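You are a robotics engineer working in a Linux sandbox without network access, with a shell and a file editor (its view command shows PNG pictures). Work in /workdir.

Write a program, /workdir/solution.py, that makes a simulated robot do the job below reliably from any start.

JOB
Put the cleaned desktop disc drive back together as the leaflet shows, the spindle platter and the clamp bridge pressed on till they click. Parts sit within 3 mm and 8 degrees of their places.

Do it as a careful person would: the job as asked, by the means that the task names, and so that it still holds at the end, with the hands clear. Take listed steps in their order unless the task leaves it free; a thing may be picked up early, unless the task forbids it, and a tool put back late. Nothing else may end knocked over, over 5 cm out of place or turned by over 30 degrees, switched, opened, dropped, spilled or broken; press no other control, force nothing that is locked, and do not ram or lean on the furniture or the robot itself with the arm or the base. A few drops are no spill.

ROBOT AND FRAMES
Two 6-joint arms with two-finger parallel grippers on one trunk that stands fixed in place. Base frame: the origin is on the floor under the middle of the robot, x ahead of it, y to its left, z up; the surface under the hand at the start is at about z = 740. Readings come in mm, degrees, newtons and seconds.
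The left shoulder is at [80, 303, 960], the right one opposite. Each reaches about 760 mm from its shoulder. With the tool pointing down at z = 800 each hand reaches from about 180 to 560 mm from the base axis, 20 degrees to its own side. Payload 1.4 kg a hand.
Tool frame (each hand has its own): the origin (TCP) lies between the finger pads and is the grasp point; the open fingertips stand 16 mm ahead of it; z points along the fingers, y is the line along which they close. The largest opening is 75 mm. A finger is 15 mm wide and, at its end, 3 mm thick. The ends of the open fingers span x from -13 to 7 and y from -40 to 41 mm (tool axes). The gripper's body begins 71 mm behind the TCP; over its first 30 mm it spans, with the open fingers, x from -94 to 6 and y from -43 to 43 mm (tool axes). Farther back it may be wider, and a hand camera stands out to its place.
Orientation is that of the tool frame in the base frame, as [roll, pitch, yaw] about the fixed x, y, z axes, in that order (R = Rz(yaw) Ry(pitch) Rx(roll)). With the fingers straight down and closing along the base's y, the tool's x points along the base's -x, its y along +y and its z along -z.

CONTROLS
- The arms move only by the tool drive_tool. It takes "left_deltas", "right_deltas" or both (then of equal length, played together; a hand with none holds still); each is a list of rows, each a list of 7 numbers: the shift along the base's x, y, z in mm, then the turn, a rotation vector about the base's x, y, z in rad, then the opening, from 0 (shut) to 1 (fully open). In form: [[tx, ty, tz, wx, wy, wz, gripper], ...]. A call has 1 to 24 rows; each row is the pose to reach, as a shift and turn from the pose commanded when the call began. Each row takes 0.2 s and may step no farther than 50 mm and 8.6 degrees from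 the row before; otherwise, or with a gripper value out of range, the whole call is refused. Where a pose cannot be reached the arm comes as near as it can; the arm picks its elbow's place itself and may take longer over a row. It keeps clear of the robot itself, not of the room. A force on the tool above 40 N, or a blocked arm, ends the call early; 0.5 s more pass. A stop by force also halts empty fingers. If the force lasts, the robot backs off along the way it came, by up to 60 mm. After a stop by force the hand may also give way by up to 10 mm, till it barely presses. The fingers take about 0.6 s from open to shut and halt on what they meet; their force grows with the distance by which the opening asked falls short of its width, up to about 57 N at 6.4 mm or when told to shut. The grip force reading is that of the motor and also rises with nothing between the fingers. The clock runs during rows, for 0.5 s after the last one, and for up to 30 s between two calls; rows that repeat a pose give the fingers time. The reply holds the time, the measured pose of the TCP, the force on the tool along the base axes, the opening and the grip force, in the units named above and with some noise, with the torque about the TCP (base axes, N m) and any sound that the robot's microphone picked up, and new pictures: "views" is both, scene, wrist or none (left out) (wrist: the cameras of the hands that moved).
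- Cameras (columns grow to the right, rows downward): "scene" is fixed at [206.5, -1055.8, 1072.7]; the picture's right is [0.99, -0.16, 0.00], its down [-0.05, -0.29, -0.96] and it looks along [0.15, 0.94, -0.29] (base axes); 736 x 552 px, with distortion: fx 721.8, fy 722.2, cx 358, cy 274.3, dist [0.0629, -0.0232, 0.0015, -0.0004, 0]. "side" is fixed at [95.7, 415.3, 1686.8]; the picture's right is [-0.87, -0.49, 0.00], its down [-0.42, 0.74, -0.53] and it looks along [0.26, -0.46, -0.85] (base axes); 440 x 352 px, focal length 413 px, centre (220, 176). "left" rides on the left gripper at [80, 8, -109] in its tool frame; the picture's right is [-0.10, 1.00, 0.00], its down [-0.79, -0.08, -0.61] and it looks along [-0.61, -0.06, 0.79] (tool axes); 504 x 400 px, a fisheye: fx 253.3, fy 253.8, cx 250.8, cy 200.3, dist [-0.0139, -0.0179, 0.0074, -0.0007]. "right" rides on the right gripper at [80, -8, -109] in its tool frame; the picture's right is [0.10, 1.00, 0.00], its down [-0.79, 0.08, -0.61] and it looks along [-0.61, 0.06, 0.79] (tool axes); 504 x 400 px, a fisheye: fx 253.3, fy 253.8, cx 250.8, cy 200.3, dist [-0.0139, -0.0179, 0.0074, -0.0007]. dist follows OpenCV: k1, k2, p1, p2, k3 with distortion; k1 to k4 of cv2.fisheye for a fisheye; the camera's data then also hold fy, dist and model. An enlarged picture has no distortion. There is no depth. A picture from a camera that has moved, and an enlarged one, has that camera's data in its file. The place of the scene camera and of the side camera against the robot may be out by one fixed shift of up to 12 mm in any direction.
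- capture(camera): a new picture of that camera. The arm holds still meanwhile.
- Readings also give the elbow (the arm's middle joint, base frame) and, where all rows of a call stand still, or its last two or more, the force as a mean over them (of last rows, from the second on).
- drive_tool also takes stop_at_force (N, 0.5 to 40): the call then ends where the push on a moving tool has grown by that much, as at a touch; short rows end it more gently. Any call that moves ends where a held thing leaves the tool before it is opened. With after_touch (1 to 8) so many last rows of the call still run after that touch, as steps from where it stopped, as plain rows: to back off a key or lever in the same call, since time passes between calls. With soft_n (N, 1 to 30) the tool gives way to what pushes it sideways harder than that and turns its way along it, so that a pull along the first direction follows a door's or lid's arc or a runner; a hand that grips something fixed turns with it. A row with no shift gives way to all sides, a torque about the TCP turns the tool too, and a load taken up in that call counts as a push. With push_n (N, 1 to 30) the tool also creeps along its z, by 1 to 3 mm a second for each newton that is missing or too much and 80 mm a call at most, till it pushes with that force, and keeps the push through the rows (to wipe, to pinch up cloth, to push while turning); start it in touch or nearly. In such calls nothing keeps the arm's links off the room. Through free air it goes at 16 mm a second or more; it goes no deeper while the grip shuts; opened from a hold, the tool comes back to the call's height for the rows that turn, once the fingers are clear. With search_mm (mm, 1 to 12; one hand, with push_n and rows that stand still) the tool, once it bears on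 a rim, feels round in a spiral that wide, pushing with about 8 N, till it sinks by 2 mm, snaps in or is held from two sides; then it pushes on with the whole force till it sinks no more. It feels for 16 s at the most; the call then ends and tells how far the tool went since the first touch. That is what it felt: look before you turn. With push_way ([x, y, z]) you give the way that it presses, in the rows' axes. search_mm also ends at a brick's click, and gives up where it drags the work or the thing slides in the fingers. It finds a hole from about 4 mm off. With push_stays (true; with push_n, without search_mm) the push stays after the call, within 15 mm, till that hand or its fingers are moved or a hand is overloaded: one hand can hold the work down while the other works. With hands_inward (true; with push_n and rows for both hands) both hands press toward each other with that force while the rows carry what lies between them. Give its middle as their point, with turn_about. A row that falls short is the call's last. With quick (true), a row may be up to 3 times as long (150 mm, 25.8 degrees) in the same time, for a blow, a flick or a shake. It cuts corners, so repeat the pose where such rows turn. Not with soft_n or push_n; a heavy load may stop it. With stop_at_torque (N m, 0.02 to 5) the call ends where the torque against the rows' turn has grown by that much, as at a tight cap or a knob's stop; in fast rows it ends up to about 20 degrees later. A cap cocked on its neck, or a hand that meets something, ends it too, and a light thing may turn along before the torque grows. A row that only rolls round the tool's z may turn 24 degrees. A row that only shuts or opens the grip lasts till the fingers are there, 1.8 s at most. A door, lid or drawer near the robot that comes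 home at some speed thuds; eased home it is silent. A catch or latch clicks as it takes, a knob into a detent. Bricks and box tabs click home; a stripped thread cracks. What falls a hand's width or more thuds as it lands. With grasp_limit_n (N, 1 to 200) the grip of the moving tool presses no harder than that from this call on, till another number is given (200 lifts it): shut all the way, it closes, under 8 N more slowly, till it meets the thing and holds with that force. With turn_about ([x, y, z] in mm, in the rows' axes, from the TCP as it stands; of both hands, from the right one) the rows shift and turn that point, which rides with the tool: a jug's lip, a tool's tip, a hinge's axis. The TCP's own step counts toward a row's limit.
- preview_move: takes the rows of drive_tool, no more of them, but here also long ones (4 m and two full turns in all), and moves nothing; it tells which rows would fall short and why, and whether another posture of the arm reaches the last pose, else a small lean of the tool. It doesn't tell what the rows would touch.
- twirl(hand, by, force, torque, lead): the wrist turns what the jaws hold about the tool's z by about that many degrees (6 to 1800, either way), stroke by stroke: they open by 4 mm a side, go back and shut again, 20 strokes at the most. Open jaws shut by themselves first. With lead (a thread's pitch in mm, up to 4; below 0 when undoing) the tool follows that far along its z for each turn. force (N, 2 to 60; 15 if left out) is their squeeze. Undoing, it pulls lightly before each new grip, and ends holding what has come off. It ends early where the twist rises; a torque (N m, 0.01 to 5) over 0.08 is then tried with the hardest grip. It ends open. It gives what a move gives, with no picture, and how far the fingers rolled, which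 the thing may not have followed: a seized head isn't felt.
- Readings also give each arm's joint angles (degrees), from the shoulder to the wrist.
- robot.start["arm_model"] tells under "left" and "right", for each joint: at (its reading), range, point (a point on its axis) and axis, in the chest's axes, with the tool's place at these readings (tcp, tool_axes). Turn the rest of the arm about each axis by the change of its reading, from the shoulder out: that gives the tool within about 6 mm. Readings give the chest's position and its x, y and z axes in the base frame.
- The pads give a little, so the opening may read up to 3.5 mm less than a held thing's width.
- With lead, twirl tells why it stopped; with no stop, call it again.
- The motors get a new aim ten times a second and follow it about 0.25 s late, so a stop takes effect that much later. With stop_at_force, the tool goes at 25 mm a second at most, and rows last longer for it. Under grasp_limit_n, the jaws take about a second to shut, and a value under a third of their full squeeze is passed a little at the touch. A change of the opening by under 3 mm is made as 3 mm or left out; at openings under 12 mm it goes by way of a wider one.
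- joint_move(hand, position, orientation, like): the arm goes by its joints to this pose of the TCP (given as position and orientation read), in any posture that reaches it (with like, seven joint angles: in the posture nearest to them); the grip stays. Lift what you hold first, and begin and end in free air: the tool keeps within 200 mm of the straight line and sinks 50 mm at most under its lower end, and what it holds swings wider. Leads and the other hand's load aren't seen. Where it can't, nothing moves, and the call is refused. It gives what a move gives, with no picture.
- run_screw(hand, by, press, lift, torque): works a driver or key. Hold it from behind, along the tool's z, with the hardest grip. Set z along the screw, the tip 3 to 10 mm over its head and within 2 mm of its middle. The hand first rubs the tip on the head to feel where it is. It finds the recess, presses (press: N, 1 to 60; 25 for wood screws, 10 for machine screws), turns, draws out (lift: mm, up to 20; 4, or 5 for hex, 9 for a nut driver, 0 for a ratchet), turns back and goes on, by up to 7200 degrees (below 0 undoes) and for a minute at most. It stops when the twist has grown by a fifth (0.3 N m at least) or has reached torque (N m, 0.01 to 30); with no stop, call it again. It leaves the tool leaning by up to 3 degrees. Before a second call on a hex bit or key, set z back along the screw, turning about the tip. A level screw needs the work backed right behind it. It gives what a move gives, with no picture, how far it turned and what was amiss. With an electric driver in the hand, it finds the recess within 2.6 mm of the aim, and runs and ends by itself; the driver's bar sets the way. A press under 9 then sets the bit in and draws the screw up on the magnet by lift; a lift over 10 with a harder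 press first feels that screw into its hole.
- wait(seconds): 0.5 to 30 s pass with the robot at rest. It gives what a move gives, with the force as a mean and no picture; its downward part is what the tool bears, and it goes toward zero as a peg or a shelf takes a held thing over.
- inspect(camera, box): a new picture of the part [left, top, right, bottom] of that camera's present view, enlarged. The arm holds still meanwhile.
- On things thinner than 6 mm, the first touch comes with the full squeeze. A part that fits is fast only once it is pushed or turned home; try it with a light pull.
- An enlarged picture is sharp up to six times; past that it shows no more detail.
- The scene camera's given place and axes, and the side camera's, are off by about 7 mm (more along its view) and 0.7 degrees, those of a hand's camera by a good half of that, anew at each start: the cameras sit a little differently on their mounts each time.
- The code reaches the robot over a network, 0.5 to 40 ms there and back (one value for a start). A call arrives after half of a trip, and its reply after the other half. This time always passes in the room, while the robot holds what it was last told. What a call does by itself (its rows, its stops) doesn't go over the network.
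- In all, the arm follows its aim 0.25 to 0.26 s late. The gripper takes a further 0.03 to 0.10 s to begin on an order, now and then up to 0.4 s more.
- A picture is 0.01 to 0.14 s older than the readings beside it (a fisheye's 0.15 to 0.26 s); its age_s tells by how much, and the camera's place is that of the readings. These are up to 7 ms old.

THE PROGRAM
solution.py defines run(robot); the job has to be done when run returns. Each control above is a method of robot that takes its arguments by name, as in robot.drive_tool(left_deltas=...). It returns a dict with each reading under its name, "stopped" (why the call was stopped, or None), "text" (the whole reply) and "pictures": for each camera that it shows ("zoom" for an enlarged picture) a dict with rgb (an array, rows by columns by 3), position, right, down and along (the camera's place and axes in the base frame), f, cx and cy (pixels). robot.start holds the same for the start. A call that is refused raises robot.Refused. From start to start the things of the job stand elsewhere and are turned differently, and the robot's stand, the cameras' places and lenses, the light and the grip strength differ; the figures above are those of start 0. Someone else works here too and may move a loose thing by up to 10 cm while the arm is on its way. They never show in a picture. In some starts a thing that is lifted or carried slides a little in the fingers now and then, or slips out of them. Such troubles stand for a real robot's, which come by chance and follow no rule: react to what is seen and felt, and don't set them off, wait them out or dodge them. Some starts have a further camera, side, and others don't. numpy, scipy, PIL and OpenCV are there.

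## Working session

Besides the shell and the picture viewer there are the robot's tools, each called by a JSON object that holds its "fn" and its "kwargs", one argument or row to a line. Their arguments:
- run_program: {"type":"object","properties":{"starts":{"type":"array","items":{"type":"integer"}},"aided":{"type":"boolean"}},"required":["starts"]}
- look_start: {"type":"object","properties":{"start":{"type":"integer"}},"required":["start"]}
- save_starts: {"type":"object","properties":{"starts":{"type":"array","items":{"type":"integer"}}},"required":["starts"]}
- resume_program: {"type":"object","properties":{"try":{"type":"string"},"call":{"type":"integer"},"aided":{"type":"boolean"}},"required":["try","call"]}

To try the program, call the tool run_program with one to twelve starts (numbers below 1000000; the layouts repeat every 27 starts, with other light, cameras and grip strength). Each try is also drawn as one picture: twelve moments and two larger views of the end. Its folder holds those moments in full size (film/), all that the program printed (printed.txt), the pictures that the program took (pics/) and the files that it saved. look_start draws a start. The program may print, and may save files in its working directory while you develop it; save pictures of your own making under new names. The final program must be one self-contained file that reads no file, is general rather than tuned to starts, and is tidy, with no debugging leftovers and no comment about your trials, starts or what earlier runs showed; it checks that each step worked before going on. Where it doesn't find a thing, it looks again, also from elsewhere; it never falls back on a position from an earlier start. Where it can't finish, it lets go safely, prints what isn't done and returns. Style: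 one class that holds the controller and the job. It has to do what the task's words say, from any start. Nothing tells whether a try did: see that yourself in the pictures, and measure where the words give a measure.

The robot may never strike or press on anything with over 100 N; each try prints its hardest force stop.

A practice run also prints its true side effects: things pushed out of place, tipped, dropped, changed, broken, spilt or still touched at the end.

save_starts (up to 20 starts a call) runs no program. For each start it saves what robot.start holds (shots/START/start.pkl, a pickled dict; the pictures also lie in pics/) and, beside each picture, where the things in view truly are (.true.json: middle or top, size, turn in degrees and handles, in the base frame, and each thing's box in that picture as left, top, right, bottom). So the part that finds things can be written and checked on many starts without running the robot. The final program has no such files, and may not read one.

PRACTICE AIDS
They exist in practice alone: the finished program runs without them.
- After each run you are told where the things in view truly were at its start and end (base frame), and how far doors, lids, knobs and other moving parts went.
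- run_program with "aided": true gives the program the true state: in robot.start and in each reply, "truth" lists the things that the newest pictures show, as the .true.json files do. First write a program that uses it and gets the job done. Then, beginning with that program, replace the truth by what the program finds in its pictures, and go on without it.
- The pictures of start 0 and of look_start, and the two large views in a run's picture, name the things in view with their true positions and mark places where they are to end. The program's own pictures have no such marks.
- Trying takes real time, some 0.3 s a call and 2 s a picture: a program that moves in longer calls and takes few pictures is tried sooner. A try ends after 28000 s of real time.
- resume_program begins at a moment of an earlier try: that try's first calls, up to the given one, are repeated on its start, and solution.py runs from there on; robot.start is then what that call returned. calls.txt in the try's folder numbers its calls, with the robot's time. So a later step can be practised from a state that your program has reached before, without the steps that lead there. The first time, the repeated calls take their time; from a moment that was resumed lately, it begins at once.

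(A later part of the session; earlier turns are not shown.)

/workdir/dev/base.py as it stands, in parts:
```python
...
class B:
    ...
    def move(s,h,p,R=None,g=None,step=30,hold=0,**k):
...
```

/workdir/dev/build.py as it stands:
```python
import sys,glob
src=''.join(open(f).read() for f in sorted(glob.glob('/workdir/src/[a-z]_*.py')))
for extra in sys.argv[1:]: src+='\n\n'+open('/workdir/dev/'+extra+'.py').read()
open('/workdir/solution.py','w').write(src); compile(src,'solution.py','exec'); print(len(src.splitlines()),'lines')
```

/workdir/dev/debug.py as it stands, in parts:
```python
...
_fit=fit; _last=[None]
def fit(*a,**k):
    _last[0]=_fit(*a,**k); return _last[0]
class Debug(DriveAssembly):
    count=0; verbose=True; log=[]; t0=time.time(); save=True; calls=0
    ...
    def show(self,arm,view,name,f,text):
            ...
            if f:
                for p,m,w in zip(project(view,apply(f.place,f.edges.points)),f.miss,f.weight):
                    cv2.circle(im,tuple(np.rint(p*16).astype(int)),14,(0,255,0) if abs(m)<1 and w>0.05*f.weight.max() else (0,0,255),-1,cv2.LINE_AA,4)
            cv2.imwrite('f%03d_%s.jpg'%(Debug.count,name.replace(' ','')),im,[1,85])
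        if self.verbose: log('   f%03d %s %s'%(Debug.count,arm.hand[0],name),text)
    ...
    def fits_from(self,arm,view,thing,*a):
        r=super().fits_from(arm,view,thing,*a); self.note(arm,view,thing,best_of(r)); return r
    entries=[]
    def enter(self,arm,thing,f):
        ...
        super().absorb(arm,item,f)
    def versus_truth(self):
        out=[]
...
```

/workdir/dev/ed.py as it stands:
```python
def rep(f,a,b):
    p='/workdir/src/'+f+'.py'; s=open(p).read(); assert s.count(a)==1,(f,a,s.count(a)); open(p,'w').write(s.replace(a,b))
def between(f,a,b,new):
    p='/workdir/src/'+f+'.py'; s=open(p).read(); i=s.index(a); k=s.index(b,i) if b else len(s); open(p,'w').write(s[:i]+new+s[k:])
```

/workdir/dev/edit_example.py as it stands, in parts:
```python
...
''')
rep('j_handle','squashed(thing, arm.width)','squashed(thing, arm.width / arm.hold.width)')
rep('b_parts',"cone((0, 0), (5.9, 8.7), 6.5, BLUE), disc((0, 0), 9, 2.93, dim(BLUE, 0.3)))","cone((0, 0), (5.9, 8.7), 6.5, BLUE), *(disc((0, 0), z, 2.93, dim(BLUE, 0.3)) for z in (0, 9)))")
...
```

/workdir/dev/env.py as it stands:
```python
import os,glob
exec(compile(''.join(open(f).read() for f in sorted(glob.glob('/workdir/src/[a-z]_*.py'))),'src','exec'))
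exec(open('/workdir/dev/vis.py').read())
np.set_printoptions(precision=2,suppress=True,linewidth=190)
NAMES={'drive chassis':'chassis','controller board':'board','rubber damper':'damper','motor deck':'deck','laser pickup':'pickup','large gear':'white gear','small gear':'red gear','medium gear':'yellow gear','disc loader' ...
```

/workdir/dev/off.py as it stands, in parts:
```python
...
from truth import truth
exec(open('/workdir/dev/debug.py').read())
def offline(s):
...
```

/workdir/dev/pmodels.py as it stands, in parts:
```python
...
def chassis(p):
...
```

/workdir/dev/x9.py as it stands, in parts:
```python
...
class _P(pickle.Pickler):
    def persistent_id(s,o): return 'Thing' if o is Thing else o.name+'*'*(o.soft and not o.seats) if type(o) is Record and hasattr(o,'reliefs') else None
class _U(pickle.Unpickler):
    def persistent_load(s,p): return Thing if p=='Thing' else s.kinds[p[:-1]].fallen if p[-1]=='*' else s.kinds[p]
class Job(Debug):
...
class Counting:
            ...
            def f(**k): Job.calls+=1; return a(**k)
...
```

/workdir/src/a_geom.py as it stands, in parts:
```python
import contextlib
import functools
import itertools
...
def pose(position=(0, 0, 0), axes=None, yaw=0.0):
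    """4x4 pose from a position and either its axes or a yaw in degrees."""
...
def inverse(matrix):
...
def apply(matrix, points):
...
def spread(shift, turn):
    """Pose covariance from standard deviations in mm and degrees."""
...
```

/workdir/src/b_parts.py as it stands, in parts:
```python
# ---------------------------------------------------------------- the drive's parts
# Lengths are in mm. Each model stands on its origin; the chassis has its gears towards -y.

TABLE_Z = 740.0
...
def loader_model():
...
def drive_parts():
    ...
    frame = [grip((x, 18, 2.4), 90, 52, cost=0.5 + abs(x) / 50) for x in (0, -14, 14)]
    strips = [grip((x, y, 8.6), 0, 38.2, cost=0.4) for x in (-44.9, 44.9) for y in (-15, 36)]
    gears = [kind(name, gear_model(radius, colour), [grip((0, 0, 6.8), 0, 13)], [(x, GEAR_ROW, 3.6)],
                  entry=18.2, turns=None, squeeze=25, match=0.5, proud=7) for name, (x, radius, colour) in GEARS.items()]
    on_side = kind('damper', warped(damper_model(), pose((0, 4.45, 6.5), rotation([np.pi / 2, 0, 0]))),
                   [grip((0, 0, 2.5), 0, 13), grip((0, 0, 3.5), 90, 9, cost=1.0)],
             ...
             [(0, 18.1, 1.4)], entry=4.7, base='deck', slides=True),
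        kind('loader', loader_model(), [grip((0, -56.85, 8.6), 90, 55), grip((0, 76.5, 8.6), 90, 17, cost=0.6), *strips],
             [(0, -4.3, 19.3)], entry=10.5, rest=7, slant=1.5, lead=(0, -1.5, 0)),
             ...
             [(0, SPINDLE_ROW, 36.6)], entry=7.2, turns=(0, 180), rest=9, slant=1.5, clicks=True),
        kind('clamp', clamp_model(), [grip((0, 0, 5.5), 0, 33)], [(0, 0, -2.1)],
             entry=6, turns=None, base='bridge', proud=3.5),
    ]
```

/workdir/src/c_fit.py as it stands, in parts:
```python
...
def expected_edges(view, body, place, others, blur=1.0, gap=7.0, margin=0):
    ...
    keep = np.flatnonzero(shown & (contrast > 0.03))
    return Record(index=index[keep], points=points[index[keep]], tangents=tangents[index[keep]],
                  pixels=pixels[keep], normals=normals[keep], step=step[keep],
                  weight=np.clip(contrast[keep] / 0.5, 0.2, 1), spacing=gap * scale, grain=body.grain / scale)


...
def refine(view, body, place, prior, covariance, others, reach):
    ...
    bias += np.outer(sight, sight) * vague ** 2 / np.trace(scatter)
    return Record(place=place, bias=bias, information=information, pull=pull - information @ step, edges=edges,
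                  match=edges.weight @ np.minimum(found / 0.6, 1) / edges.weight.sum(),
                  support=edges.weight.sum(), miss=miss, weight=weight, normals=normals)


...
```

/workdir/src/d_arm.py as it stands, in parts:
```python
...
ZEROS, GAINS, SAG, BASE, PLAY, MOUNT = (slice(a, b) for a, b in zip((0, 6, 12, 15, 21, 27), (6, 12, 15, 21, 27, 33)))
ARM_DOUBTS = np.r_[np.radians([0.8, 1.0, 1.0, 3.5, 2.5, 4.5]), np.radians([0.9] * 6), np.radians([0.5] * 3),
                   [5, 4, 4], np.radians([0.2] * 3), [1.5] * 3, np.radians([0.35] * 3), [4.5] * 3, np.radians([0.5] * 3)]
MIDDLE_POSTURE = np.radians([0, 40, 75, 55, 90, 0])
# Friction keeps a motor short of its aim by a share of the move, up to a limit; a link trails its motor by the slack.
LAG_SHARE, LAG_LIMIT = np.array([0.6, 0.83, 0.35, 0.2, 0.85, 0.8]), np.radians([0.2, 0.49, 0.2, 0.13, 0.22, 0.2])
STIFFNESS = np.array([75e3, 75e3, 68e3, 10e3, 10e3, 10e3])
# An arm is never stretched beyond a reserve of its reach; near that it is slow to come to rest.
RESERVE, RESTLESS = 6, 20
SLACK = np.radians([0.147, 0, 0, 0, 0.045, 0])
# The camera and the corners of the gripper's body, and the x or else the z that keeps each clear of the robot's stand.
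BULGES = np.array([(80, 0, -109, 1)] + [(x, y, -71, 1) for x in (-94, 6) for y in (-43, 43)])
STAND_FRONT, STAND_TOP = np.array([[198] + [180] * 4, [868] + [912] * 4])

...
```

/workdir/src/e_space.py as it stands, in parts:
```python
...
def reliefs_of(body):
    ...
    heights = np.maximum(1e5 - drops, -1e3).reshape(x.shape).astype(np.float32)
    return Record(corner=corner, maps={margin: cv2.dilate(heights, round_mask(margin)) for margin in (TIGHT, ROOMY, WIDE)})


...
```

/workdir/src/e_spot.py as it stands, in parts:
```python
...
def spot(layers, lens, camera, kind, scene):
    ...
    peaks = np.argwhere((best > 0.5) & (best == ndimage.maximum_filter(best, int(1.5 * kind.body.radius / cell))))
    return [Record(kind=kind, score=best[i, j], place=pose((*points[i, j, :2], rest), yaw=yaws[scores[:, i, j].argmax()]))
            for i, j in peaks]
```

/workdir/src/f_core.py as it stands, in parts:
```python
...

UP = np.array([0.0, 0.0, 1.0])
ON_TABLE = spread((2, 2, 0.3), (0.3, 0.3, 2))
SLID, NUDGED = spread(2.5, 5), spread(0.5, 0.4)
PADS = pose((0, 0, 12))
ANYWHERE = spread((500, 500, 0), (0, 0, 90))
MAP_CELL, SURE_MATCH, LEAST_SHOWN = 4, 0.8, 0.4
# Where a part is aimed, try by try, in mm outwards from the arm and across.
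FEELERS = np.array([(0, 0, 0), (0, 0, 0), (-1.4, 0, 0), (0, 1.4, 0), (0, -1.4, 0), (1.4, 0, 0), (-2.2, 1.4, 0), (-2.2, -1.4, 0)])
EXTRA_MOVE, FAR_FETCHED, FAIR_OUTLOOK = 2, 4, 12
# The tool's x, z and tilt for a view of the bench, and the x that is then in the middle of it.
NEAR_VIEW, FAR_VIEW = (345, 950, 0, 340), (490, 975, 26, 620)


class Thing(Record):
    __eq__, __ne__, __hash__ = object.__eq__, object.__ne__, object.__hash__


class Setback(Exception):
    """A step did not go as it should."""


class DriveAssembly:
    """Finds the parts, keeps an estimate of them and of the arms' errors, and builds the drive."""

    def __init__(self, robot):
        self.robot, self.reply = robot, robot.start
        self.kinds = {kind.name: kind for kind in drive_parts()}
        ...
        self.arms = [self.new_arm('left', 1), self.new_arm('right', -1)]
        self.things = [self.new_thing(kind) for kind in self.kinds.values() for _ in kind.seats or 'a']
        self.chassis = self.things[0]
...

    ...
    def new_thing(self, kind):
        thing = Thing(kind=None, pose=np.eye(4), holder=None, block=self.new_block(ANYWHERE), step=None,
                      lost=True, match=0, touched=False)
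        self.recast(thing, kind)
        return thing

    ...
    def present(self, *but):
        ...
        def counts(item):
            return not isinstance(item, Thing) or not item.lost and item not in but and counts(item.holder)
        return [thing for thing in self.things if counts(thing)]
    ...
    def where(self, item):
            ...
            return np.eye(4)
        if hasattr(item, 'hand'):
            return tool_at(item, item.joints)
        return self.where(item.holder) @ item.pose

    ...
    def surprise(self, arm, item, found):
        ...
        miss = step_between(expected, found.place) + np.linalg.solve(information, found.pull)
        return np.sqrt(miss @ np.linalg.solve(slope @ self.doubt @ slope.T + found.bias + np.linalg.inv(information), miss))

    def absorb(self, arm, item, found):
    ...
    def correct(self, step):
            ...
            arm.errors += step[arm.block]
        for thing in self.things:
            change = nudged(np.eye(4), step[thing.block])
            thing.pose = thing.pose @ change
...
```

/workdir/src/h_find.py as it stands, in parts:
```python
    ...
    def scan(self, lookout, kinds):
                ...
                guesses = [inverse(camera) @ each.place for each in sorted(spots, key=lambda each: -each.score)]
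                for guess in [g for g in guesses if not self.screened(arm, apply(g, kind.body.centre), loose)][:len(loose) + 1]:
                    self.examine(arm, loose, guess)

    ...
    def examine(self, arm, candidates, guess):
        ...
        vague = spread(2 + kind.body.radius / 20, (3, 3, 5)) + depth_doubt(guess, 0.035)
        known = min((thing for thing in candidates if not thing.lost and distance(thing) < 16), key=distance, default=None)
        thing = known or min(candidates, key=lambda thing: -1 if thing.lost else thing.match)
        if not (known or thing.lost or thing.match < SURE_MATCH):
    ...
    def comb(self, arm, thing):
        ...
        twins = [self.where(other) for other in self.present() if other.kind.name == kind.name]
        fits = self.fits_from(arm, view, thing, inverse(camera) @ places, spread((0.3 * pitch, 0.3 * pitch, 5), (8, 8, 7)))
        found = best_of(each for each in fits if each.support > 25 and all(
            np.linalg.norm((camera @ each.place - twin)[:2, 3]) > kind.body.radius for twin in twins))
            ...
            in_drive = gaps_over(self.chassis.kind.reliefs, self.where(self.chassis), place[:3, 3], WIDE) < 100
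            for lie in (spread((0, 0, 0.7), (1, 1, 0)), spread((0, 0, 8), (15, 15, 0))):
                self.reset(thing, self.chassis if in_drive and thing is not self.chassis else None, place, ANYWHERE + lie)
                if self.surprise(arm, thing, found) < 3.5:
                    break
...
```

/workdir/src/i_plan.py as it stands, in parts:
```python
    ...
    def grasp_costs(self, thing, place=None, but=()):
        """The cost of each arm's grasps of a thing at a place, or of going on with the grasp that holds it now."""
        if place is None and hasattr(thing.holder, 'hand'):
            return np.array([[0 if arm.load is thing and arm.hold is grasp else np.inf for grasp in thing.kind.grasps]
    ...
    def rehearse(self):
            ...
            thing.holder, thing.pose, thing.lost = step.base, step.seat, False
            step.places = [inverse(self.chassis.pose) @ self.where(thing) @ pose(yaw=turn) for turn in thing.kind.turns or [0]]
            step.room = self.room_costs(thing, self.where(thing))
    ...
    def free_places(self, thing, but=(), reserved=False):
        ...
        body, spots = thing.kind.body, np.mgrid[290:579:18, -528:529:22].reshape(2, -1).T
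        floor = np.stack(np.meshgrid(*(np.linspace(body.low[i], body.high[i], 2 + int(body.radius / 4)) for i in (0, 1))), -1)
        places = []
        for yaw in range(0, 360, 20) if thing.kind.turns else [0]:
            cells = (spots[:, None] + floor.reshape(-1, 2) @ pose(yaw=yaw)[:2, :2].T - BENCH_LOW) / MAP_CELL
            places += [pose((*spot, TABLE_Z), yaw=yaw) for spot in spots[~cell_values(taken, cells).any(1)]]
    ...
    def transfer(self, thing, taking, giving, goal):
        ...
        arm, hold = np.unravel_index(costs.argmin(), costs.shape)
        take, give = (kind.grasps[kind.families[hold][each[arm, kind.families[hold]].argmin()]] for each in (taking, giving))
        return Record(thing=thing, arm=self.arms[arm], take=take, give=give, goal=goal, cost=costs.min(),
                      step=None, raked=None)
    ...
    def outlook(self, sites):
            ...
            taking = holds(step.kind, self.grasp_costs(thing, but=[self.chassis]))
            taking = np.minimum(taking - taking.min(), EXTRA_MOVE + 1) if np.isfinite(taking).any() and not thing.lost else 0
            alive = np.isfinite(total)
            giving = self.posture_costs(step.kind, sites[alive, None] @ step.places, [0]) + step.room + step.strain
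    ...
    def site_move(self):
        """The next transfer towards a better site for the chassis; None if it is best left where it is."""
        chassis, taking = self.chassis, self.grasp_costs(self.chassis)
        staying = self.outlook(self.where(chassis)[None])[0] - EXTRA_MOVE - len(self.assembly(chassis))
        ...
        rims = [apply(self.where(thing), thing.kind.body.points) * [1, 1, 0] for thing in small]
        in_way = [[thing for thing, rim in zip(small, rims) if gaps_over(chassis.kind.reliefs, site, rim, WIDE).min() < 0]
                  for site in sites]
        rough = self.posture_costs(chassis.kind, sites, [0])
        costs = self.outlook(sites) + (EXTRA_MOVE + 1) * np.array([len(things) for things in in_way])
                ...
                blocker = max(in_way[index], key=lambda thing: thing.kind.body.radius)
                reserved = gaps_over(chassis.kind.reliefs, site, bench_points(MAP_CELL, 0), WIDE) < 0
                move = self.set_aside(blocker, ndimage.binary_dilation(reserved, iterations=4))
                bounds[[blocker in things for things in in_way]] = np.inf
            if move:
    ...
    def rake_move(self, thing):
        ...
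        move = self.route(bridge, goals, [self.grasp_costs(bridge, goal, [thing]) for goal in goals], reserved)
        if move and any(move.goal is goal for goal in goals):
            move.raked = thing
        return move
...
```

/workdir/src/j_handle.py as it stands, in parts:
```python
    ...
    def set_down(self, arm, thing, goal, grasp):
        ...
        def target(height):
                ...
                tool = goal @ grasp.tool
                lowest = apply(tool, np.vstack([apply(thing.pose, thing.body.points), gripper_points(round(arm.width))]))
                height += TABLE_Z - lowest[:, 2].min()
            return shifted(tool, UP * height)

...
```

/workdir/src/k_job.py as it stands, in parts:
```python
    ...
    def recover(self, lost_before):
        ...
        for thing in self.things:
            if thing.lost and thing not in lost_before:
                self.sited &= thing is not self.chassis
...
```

```bash
cd /workdir && cat > /tmp/e2.py <<'EOF'
exec(open('/workdir/dev/ed.py').read())
rep('a_geom',"import contextlib\n",'''"""Put the desktop disc drive together as its leaflet shows.

The parts are spotted by colour in the hand cameras' wide pictures and measured by fitting solid models to the
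edges in enlarged ones. One Kalman filter holds their poses together with the errors of both arms and their
cameras. A planner picks the arm and grasp for each part, by way of the table where need be, and may first
bring the chassis within easy reach. Lengths are in mm; poses are 4x4 matrices.
"""
import contextlib
''')
rep('b_parts',"# Lengths are in mm. Each model stands","# Each model stands")
rep('b_parts',"""    gears = [kind(name, gear_model(radius, colour), [grip((0, 0, 6.8), 0, 13)], [(x, GEAR_ROW, 3.6)],
                  entry=18.2, turns=None, squeeze=25, match=0.5, proud=7) for name, (x, radius, colour) in GEARS.items()]
""","""    rails = [grip((x, 0, 1.5), 90, 40, cost=abs(x) ** 0.5 / 5) for x in (0, -25, 25, -50, 50)]
    gears = [kind(name, gear_model(radius, colour), [grip((0, 0, 6.8), 0, 13)], [(x, GEAR_ROW, 3.6)], entry=18.2,
                  turns=None, squeeze=25, match=0.5, proud=7) for name, (x, radius, colour) in GEARS.items()]
""")
rep('b_parts',"""    strips = [grip((x, y, 8.6), 0, 38.2, cost=0.4) for x in (-44.9, 44.9) for y in (-15, 36)]
""","""    ends = [grip((0, -56.85, 8.6), 90, 55), grip((0, 76.5, 8.6), 90, 17, cost=0.6)]
    strips = [grip((x, y, 8.6), 0, 38.2, cost=0.4) for x in (-44.9, 44.9) for y in (-15, 36)]
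""")
between('b_parts',"        kind('loader'","        kind('clamp'","""        kind('loader', loader_model(), ends + strips, [(0, -4.3, 19.3)],
             entry=10.5, rest=7, slant=1.5, lead=(0, -1.5, 0)),
        kind('bridge', bridge_model(), rails, [(0, SPINDLE_ROW, 36.6)],
             entry=7.2, turns=(0, 180), rest=9, slant=1.5, clicks=True),
""")
rep('c_fit',"""    return Record(index=index[keep], points=points[index[keep]], tangents=tangents[index[keep]],
                  pixels=pixels[keep], normals=normals[keep], step=step[keep],
                  weight=np.clip(contrast[keep] / 0.5, 0.2, 1), spacing=gap * scale, grain=body.grain / scale)
""","""    return Record(points=points[index[keep]], pixels=pixels[keep], normals=normals[keep], step=step[keep],
                  weight=np.clip(contrast[keep] / 0.5, 0.2, 1), grain=body.grain / scale)
""")
rep('c_fit',"""    return Record(place=place, bias=bias, information=information, pull=pull - information @ step, edges=edges,
                  match=edges.weight @ np.minimum(found / 0.6, 1) / edges.weight.sum(),
                  support=edges.weight.sum(), miss=miss, weight=weight, normals=normals)
""","""    return Record(place=place, bias=bias, information=information, pull=pull - information @ step,
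                  match=edges.weight @ np.minimum(found / 0.6, 1) / edges.weight.sum(), support=edges.weight.sum())
""")
rep('d_arm',"""ARM_DOUBTS = np.r_[np.radians([0.8, 1.0, 1.0, 3.5, 2.5, 4.5]), np.radians([0.9] * 6), np.radians([0.5] * 3),
                   [5, 4, 4], np.radians([0.2] * 3), [1.5] * 3, np.radians([0.35] * 3), [4.5] * 3, np.radians([0.5] * 3)]
""","""ARM_DOUBTS = np.r_[np.radians([0.8, 1.0, 1.0, 3.5, 2.5, 4.5]), np.radians([0.9] * 6), np.radians([0.5] * 3),
                   [5, 4, 4], np.radians([0.2] * 3), [1.5] * 3, np.radians([0.35] * 3),
                   [4.5] * 3, np.radians([0.5] * 3)]
""")
rep('d_arm',"""STIFFNESS = np.array([75e3, 75e3, 68e3, 10e3, 10e3, 10e3])
""","""SLACK = np.radians([0.147, 0, 0, 0, 0.045, 0])
# The joints' stiffness in N mm for each radian.
STIFFNESS = np.array([75e3, 75e3, 68e3, 10e3, 10e3, 10e3])
""")
rep('d_arm',"""RESERVE, RESTLESS = 6, 20
SLACK = np.radians([0.147, 0, 0, 0, 0.045, 0])
""","""RESERVE, RESTLESS = 6, 20
""")
rep('e_space',"""    return Record(corner=corner, maps={margin: cv2.dilate(heights, round_mask(margin)) for margin in (TIGHT, ROOMY, WIDE)})
""","""    maps = {margin: cv2.dilate(heights, round_mask(margin)) for margin in (TIGHT, ROOMY, WIDE)}
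    return Record(corner=corner, maps=maps)
""")
rep('e_spot',"Record(kind=kind, score=best","Record(score=best")
between('f_core',"UP = np.array","class DriveAssembly","""UP = np.array([0.0, 0.0, 1.0])
PADS = pose((0, 0, 12))
# By how much a thing's pose may have changed unseen.
ON_TABLE, ANYWHERE = spread((2, 2, 0.3), (0.3, 0.3, 2)), spread((500, 500, 0), (0, 0, 90))
SLID, NUDGED = spread(2.5, 5), spread(0.5, 0.4)
MAP_CELL, SURE_MATCH, LEAST_SHOWN = 4, 0.8, 0.4
# Where a part is aimed, try by try, in mm outwards from the arm and across.
FEELERS = np.array([(0, 0, 0), (0, 0, 0), (-1.4, 0, 0), (0, 1.4, 0), (0, -1.4, 0), (1.4, 0, 0),
                    (-2.2, 1.4, 0), (-2.2, -1.4, 0)])
# Planning costs: of one more transfer, of a grasp that is best avoided, of a site that will do for the chassis.
EXTRA_MOVE, FAR_FETCHED, FAIR_OUTLOOK = 2, 4, 12
# The tool's x, z and tilt for a view of the bench, and the x that is then in the middle of it.
NEAR_VIEW, FAR_VIEW = (345, 950, 0, 340), (490, 975, 26, 620)
# Raised where a step does not go as it should.
Setback = RuntimeError


def is_arm(item):
    return hasattr(item, 'hand')


def among(item, items):
    return any(item is other for other in items)


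""")
rep('f_core',"""        thing = Thing(kind=None, pose=np.eye(4), holder=None, block=self.new_block(ANYWHERE), step=None,
                      lost=True, match=0, touched=False)
""","""        thing = Record(kind=None, pose=np.eye(4), holder=None, block=self.new_block(ANYWHERE), step=None,
                       lost=True, match=0, touched=False)
""")
rep('f_core',"for _ in kind.seats or 'a']","for _ in kind.seats or [None]]")
rep('f_core',"return not isinstance(item, Thing) or not item.lost and item not in but and counts(item.holder)",
 "return item is None or is_arm(item) or not (item.lost or among(item, but)) and counts(item.holder)")
rep('f_core',"""        if hasattr(item, 'hand'):
            return tool_at""","""        if is_arm(item):
            return tool_at""")
rep('f_core',"""        if hasattr(item, 'hand'):
            tool = """,""" if is_arm(item):
            tool = """.replace(" if","        if",1))
rep('f_core',"""        return np.sqrt(miss @ np.linalg.solve(slope @ self.doubt @ slope.T + found.bias + np.linalg.inv(information), miss))
""","""        doubt = slope @ self.doubt @ slope.T + found.bias + np.linalg.inv(information)
        return np.sqrt(miss @ np.linalg.solve(doubt, miss))
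""")
rep('h_find',"""                for guess in [g for g in guesses if not self.screened(arm, apply(g, kind.body.centre), loose)][:len(loose) + 1]:
""","""                guesses = [guess for guess in guesses if not self.screened(arm, apply(guess, kind.body.centre), loose)]
                for guess in guesses[:len(loose) + 1]:
""")
rep('h_find',"""        known = min((thing for thing in candidates if not thing.lost and distance(thing) < 16), key=distance, default=None)
""","""        near = [thing for thing in candidates if not thing.lost and distance(thing) < 16]
        known = min(near, key=distance, default=None)
""")
rep('h_find',"""        fits = self.fits_from(arm, view, thing, inverse(camera) @ places, spread((0.3 * pitch, 0.3 * pitch, 5), (8, 8, 7)))
""","""        doubt = spread((0.3 * pitch, 0.3 * pitch, 5), (8, 8, 7))
        fits = self.fits_from(arm, view, thing, inverse(camera) @ places, doubt)
""")
rep('h_find',"""            for lie in (spread((0, 0, 0.7), (1, 1, 0)), spread((0, 0, 8), (15, 15, 0))):
                self.reset(thing, self.chassis if in_drive and thing is not self.chassis else None, place, ANYWHERE + lie)
""","""            holder = self.chassis if in_drive and thing is not self.chassis else None
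            for lie in (spread((0, 0, 0.7), (1, 1, 0)), spread((0, 0, 8), (15, 15, 0))):
                self.reset(thing, holder, place, ANYWHERE + lie)
""")
rep('i_plan',"hasattr(thing.holder, 'hand')","is_arm(thing.holder)")
between('i_plan',"            step.places = ","        for thing in self.things:\n            thing.holder, thing.lost = None","""            kind, place = thing.kind, self.where(thing)
            step.places = [inverse(self.chassis.pose) @ place @ pose(yaw=turn) for turn in kind.turns or [0]]
            step.room = self.room_costs(thing, place)
            step.strain = np.array([(grasp.tilt / 25) ** 2 * (1 + kind.clicks) + kind.clicks * (grasp.lever / 28) ** 4
                                    for grasp in kind.grasps])
""")
rep('i_plan',"""        floor = np.stack(np.meshgrid(*(np.linspace(body.low[i], body.high[i], 2 + int(body.radius / 4)) for i in (0, 1))), -1)
        places = []
""","""        spans = np.linspace(body.low[:2], body.high[:2], 2 + int(body.radius / 4))
        floor, places = np.array(list(itertools.product(*spans.T))), []
""")
rep('i_plan',"floor.reshape(-1, 2) @","floor @")
rep('i_plan',"""        take, give = (kind.grasps[kind.families[hold][each[arm, kind.families[hold]].argmin()]] for each in (taking, giving))
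""","""        family = kind.families[hold]
        take, give = (kind.grasps[family[each[arm, family].argmin()]] for each in (taking, giving))
""")
rep('i_plan',"""            taking = np.minimum(taking - taking.min(), EXTRA_MOVE + 1) if np.isfinite(taking).any() and not thing.lost else 0
""","""            known = np.isfinite(taking).any() and not thing.lost
            taking = np.minimum(taking - taking.min(), EXTRA_MOVE + 1) if known else 0
""")
rep('i_plan',"""        in_way = [[thing for thing, rim in zip(small, rims) if gaps_over(chassis.kind.reliefs, site, rim, WIDE).min() < 0]
                  for site in sites]
""","""        in_way = [[thing for thing, rim in zip(small, rims) if gaps_over(reliefs, site, rim, WIDE).min() < 0]
                  for site in sites]
""")
rep('i_plan',"chassis, taking = self.chassis, self.grasp_costs(self.chassis)","chassis, reliefs, taking = self.chassis, self.chassis.kind.reliefs, self.grasp_costs(self.chassis)")
rep('i_plan',"reserved = gaps_over(chassis.kind.reliefs, site,","reserved = gaps_over(reliefs, site,")
rep('i_plan',"bounds[[blocker in things for","bounds[[among(blocker, things) for")
rep('i_plan',"""        if move and any(move.goal is goal for goal in goals):
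            move.raked""","""        if move and among(move.goal, goals):
            move.raked""")
rep('i_plan',"""            if move and any(move.goal is goal for goal in goals):
""","""            if move and among(move.goal, goals):
""")
rep('j_handle',"""                lowest = apply(tool, np.vstack([apply(thing.pose, thing.body.points), gripper_points(round(arm.width))]))
                height += TABLE_Z - lowest[:, 2].min()
""","""                points = np.vstack([apply(thing.pose, thing.body.points), gripper_points(round(arm.width))])
                height += TABLE_Z - apply(tool, points)[:, 2].min()
""")
rep('k_job',"thing not in lost_before","not among(thing, lost_before)")
s=open('/workdir/dev/debug.py').read()
s=s.replace("""    _last[0]=_fit(*a,**k); return _last[0]
""","""    _last[0]=r=_fit(*a,**k)
    if r: r.dbg=(a[1],list(a[4]) if len(a)>4 else [])
    return r
""")
s=s.replace("""                for p,m,w in zip(project(view,apply(f.place,f.edges.points)),f.miss,f.weight):
                    cv2.circle(im,tuple(np.rint(p*16).astype(int)),14,(0,255,0) if abs(m)<1 and w>0.05*f.weight.max() else (0,0,255),-1,cv2.LINE_AA,4)
""","""                for p in expected_edges(view,f.dbg[0],f.place,f.dbg[1]).pixels:
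                    cv2.circle(im,tuple(np.rint(p*16).astype(int)),14,(0,255,0),-1,cv2.LINE_AA,4)
""")
open('/workdir/dev/debug.py','w').write(s)
s=open('/workdir/dev/x9.py').read()
s=s.replace("return 'Thing' if o is Thing else o.name","return o.name").replace("return Thing if p=='Thing' else s.kinds[p[:-1]]","return Record if p=='Thing' else s.kinds[p[:-1]]")
open('/workdir/dev/x9.py','w').write(s)
EOF
python3 /tmp/e2.py && grep -n -E "Thing|hasattr|\.index\(|\.remove\(| in (but|things|loose|spares|candidates)\b.* if| not in | == " src/*.py dev/debug.py dev/x9.py dev/lay.py dev/st.py | cut -c1-190; awk 'length>120{print FILENAME":"FNR": "length}' src/*.py
```

```text
src/a_geom.py:112:    blocks = [s for s in solids if hasattr(s, 'corners')]
src/a_geom.py:113:    cones = [s for s in solids if hasattr(s, 'shape')]
src/c_fit.py:43:    slack = (0.25 + 3.5 * blur * depth / view.f) * np.where(owner[:2] == 0, 6, 2)
src/c_fit.py:53:    if level not in view.slopes:
src/e_space.py:77:                families.setdefault((number, tilt, turn * (pitch == 180)), []).append(len(grasps))
src/e_spot.py:16:    layers = HUES[distance.argmin(-1), 2:] == np.arange(8)
src/e_spot.py:81:    peaks = np.argwhere((best > 0.5) & (best == ndimage.maximum_filter(best, int(1.5 * kind.body.radius / cell))))
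src/f_core.py:23:    return hasattr(item, 'hand')
src/g_move.py:10:        whole = not self.reply['stopped'] and 'out of reach' not in self.reply['text']
src/h_find.py:57:        near = [thing for thing in candidates if not thing.lost and distance(thing) < 16]
src/h_find.py:174:        twins = [self.where(other) for other in self.present() if other.kind.name == kind.name]
src/k_job.py:31:        spares = [thing for thing in self.things if thing.kind.name == step.kind.name and not thing.step]
src/k_job.py:82:                    move.thing.tried[int(move.arm.side < 0)] += [0.7 * (grasp.tilt == move.take.tilt)
dev/debug.py:44:        Debug.entries.append((arm.hand,arm.joints,self.things.index(thing),dict(place=f.place,information=f.information,pull=f.pull,bias=f.bias,match=f.match))); super().ente
dev/debug.py:71:        for t in self.present(): I[self.footprint(t,TIGHT)]=t.kind.body.colours[0 if t.kind.name not in ('chassis',) and 'gear' not in t.kind.name else 1][::-1]
dev/x9.py:11:    def persistent_id(s,o): return o.name+'*'*(o.soft and not o.seats) if type(o) is Record and hasattr(o,'reliefs') else None
dev/x9.py:13:    def persistent_load(s,p): return Record if p=='Thing' else s.kinds[p[:-1]].fallen if p[-1]=='*' else s.kinds[p]
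dev/lay.py:19:    for t in j.present(): I[j.footprint(t,TIGHT)]=t.kind.body.colours[0 if t.kind.name not in ('chassis',) and 'gear' not in t.kind.name else 1][::-1]
dev/st.py:4:    def persistent_load(s,p): return Thing if p=='Thing' else s.kinds[p[:-1]].fallen if p[-1]=='*' else s.kinds[p]
```

```bash
cd /workdir && export OMP_NUM_THREADS=1 OPENBLAS_NUM_THREADS=1 && python3 - <<'EOF'
exec(open('/workdir/dev/ed.py').read())
rep('f_core',"for _ in kind.seats or [None]]","for _ in range(len(kind.seats) or 1)]")
s=open('/workdir/dev/debug.py').read()
i=s.index("    entries=[]"); k=s.index("    def versus_truth")
open('/workdir/dev/debug.py','w').write(s[:i]+s[k:])
s=open('/workdir/dev/st.py').read().replace("return Thing if","return Record if"); open('/workdir/dev/st.py','w').write(s)
EOF
python3 dev/build.py debug x9 && awk 'length>120{print FILENAME":"FNR": "length}' src/*.py; (timeout 500 python3 dev/p3.py 0 6 11 15 > /tmp/pa2.txt 2>&1 & timeout 500 python3 dev/p3.py 1 5 18 23 > /tmp/pb2.txt 2>&1; wait); cat /tmp/pa2.txt /tmp/pb2.txt | cut -d' ' -f1,3- | sort > /tmp/n.txt; cat /tmp/pa.txt /tmp/pb.txt | grep -E "^(0|6|11|15|1|5|18|23) " | cut -d' ' -f1,3- | sort > /tmp/o.txt; diff /tmp/n.txt /tmp/o.txt | cut -c1-200 | head; wc -l /tmp/n.txt
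```

```text
2188 lines
2,8c2,8
< 1 whiL0>(380,132) damR10>(470,-154) chaR28>(398,0,180) boaR0 damR0 damR-10 damL20 damR28 yelR10 redR10 whiL0 decR20 plaR53>(470,-132) plaR0 picR0 loaL0 briL0 claL0
< 11 chaR46>(452,-462,100) boaR41>(398,-176,-80)[6] boaR0 damR-10 damR-10 damR41>(488,-352) damR0 decR28>(506,22,40)[6] damR0 yelR10 redR0 whiR20 decR28 plaR0 picR28 loaL10>(452,-22,160) loaR0 briL20>
< 15 redL0>(434,132) damR10>(488,-110) chaL20>(452,0,-80) boaR20 damL0 damR-10 damR0 damR46>(470,-110) damR0 yelR0 redL0 whiL0 decR20 plaR28>(488,-154) plaR0 picR20 loaL20 briL10 claL10
< 18 whiR0>(344,-198) claR10>(398,-198) chaR10>(434,-88,-120) boaR53>(524,-484,-100)[8] boaR10 damR10 damR-10 damR20 damR-10 yelR0 redR0 whiR0 decR0 plaR20 picR0 loaL0 briL0>(344,110,-80) briR10 claR0
< 23 boaR20>(416,0,-80) boaL0 damL0 damL10 damL20 damR20 yelR46>(398,0) yelL0 redL20 whiL10 decL20 plaR0>(362,0) plaL0 picL0 loaL0 briL0 claL0
< 5 claR10>(290,-88) damR10>(308,-44) chaL0>(380,22,40) boaR0 damR-10 damL-10 damL0 damL0 yelR10 redR0 whiR0 decR0 plaL0 picR10 loaL0 briL0 claR0
< 6 damR41>(578,-176) briL28>(362,66,-100)[9] briR46>(769,-233,-174)[6]RAKEl50 briR46>(470,-242,-160)l50 chaR10>(452,-88,-40) boaR10 damR0 damR20 damR35>(398,-198) damR0 damR46>(506,-286) damR0 yelR0 
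---
> 1 whiR10>(506,-154) damR10>(452,-154) chaR28>(398,-22,180) boaR0 damR-10 damR-10 damL-10 damR28 yelR0 redR0 whiR10 decR20 plaR53>(488,-176) plaR0 picR0 loaL0 briL0 claL0
8 /tmp/n.txt
```

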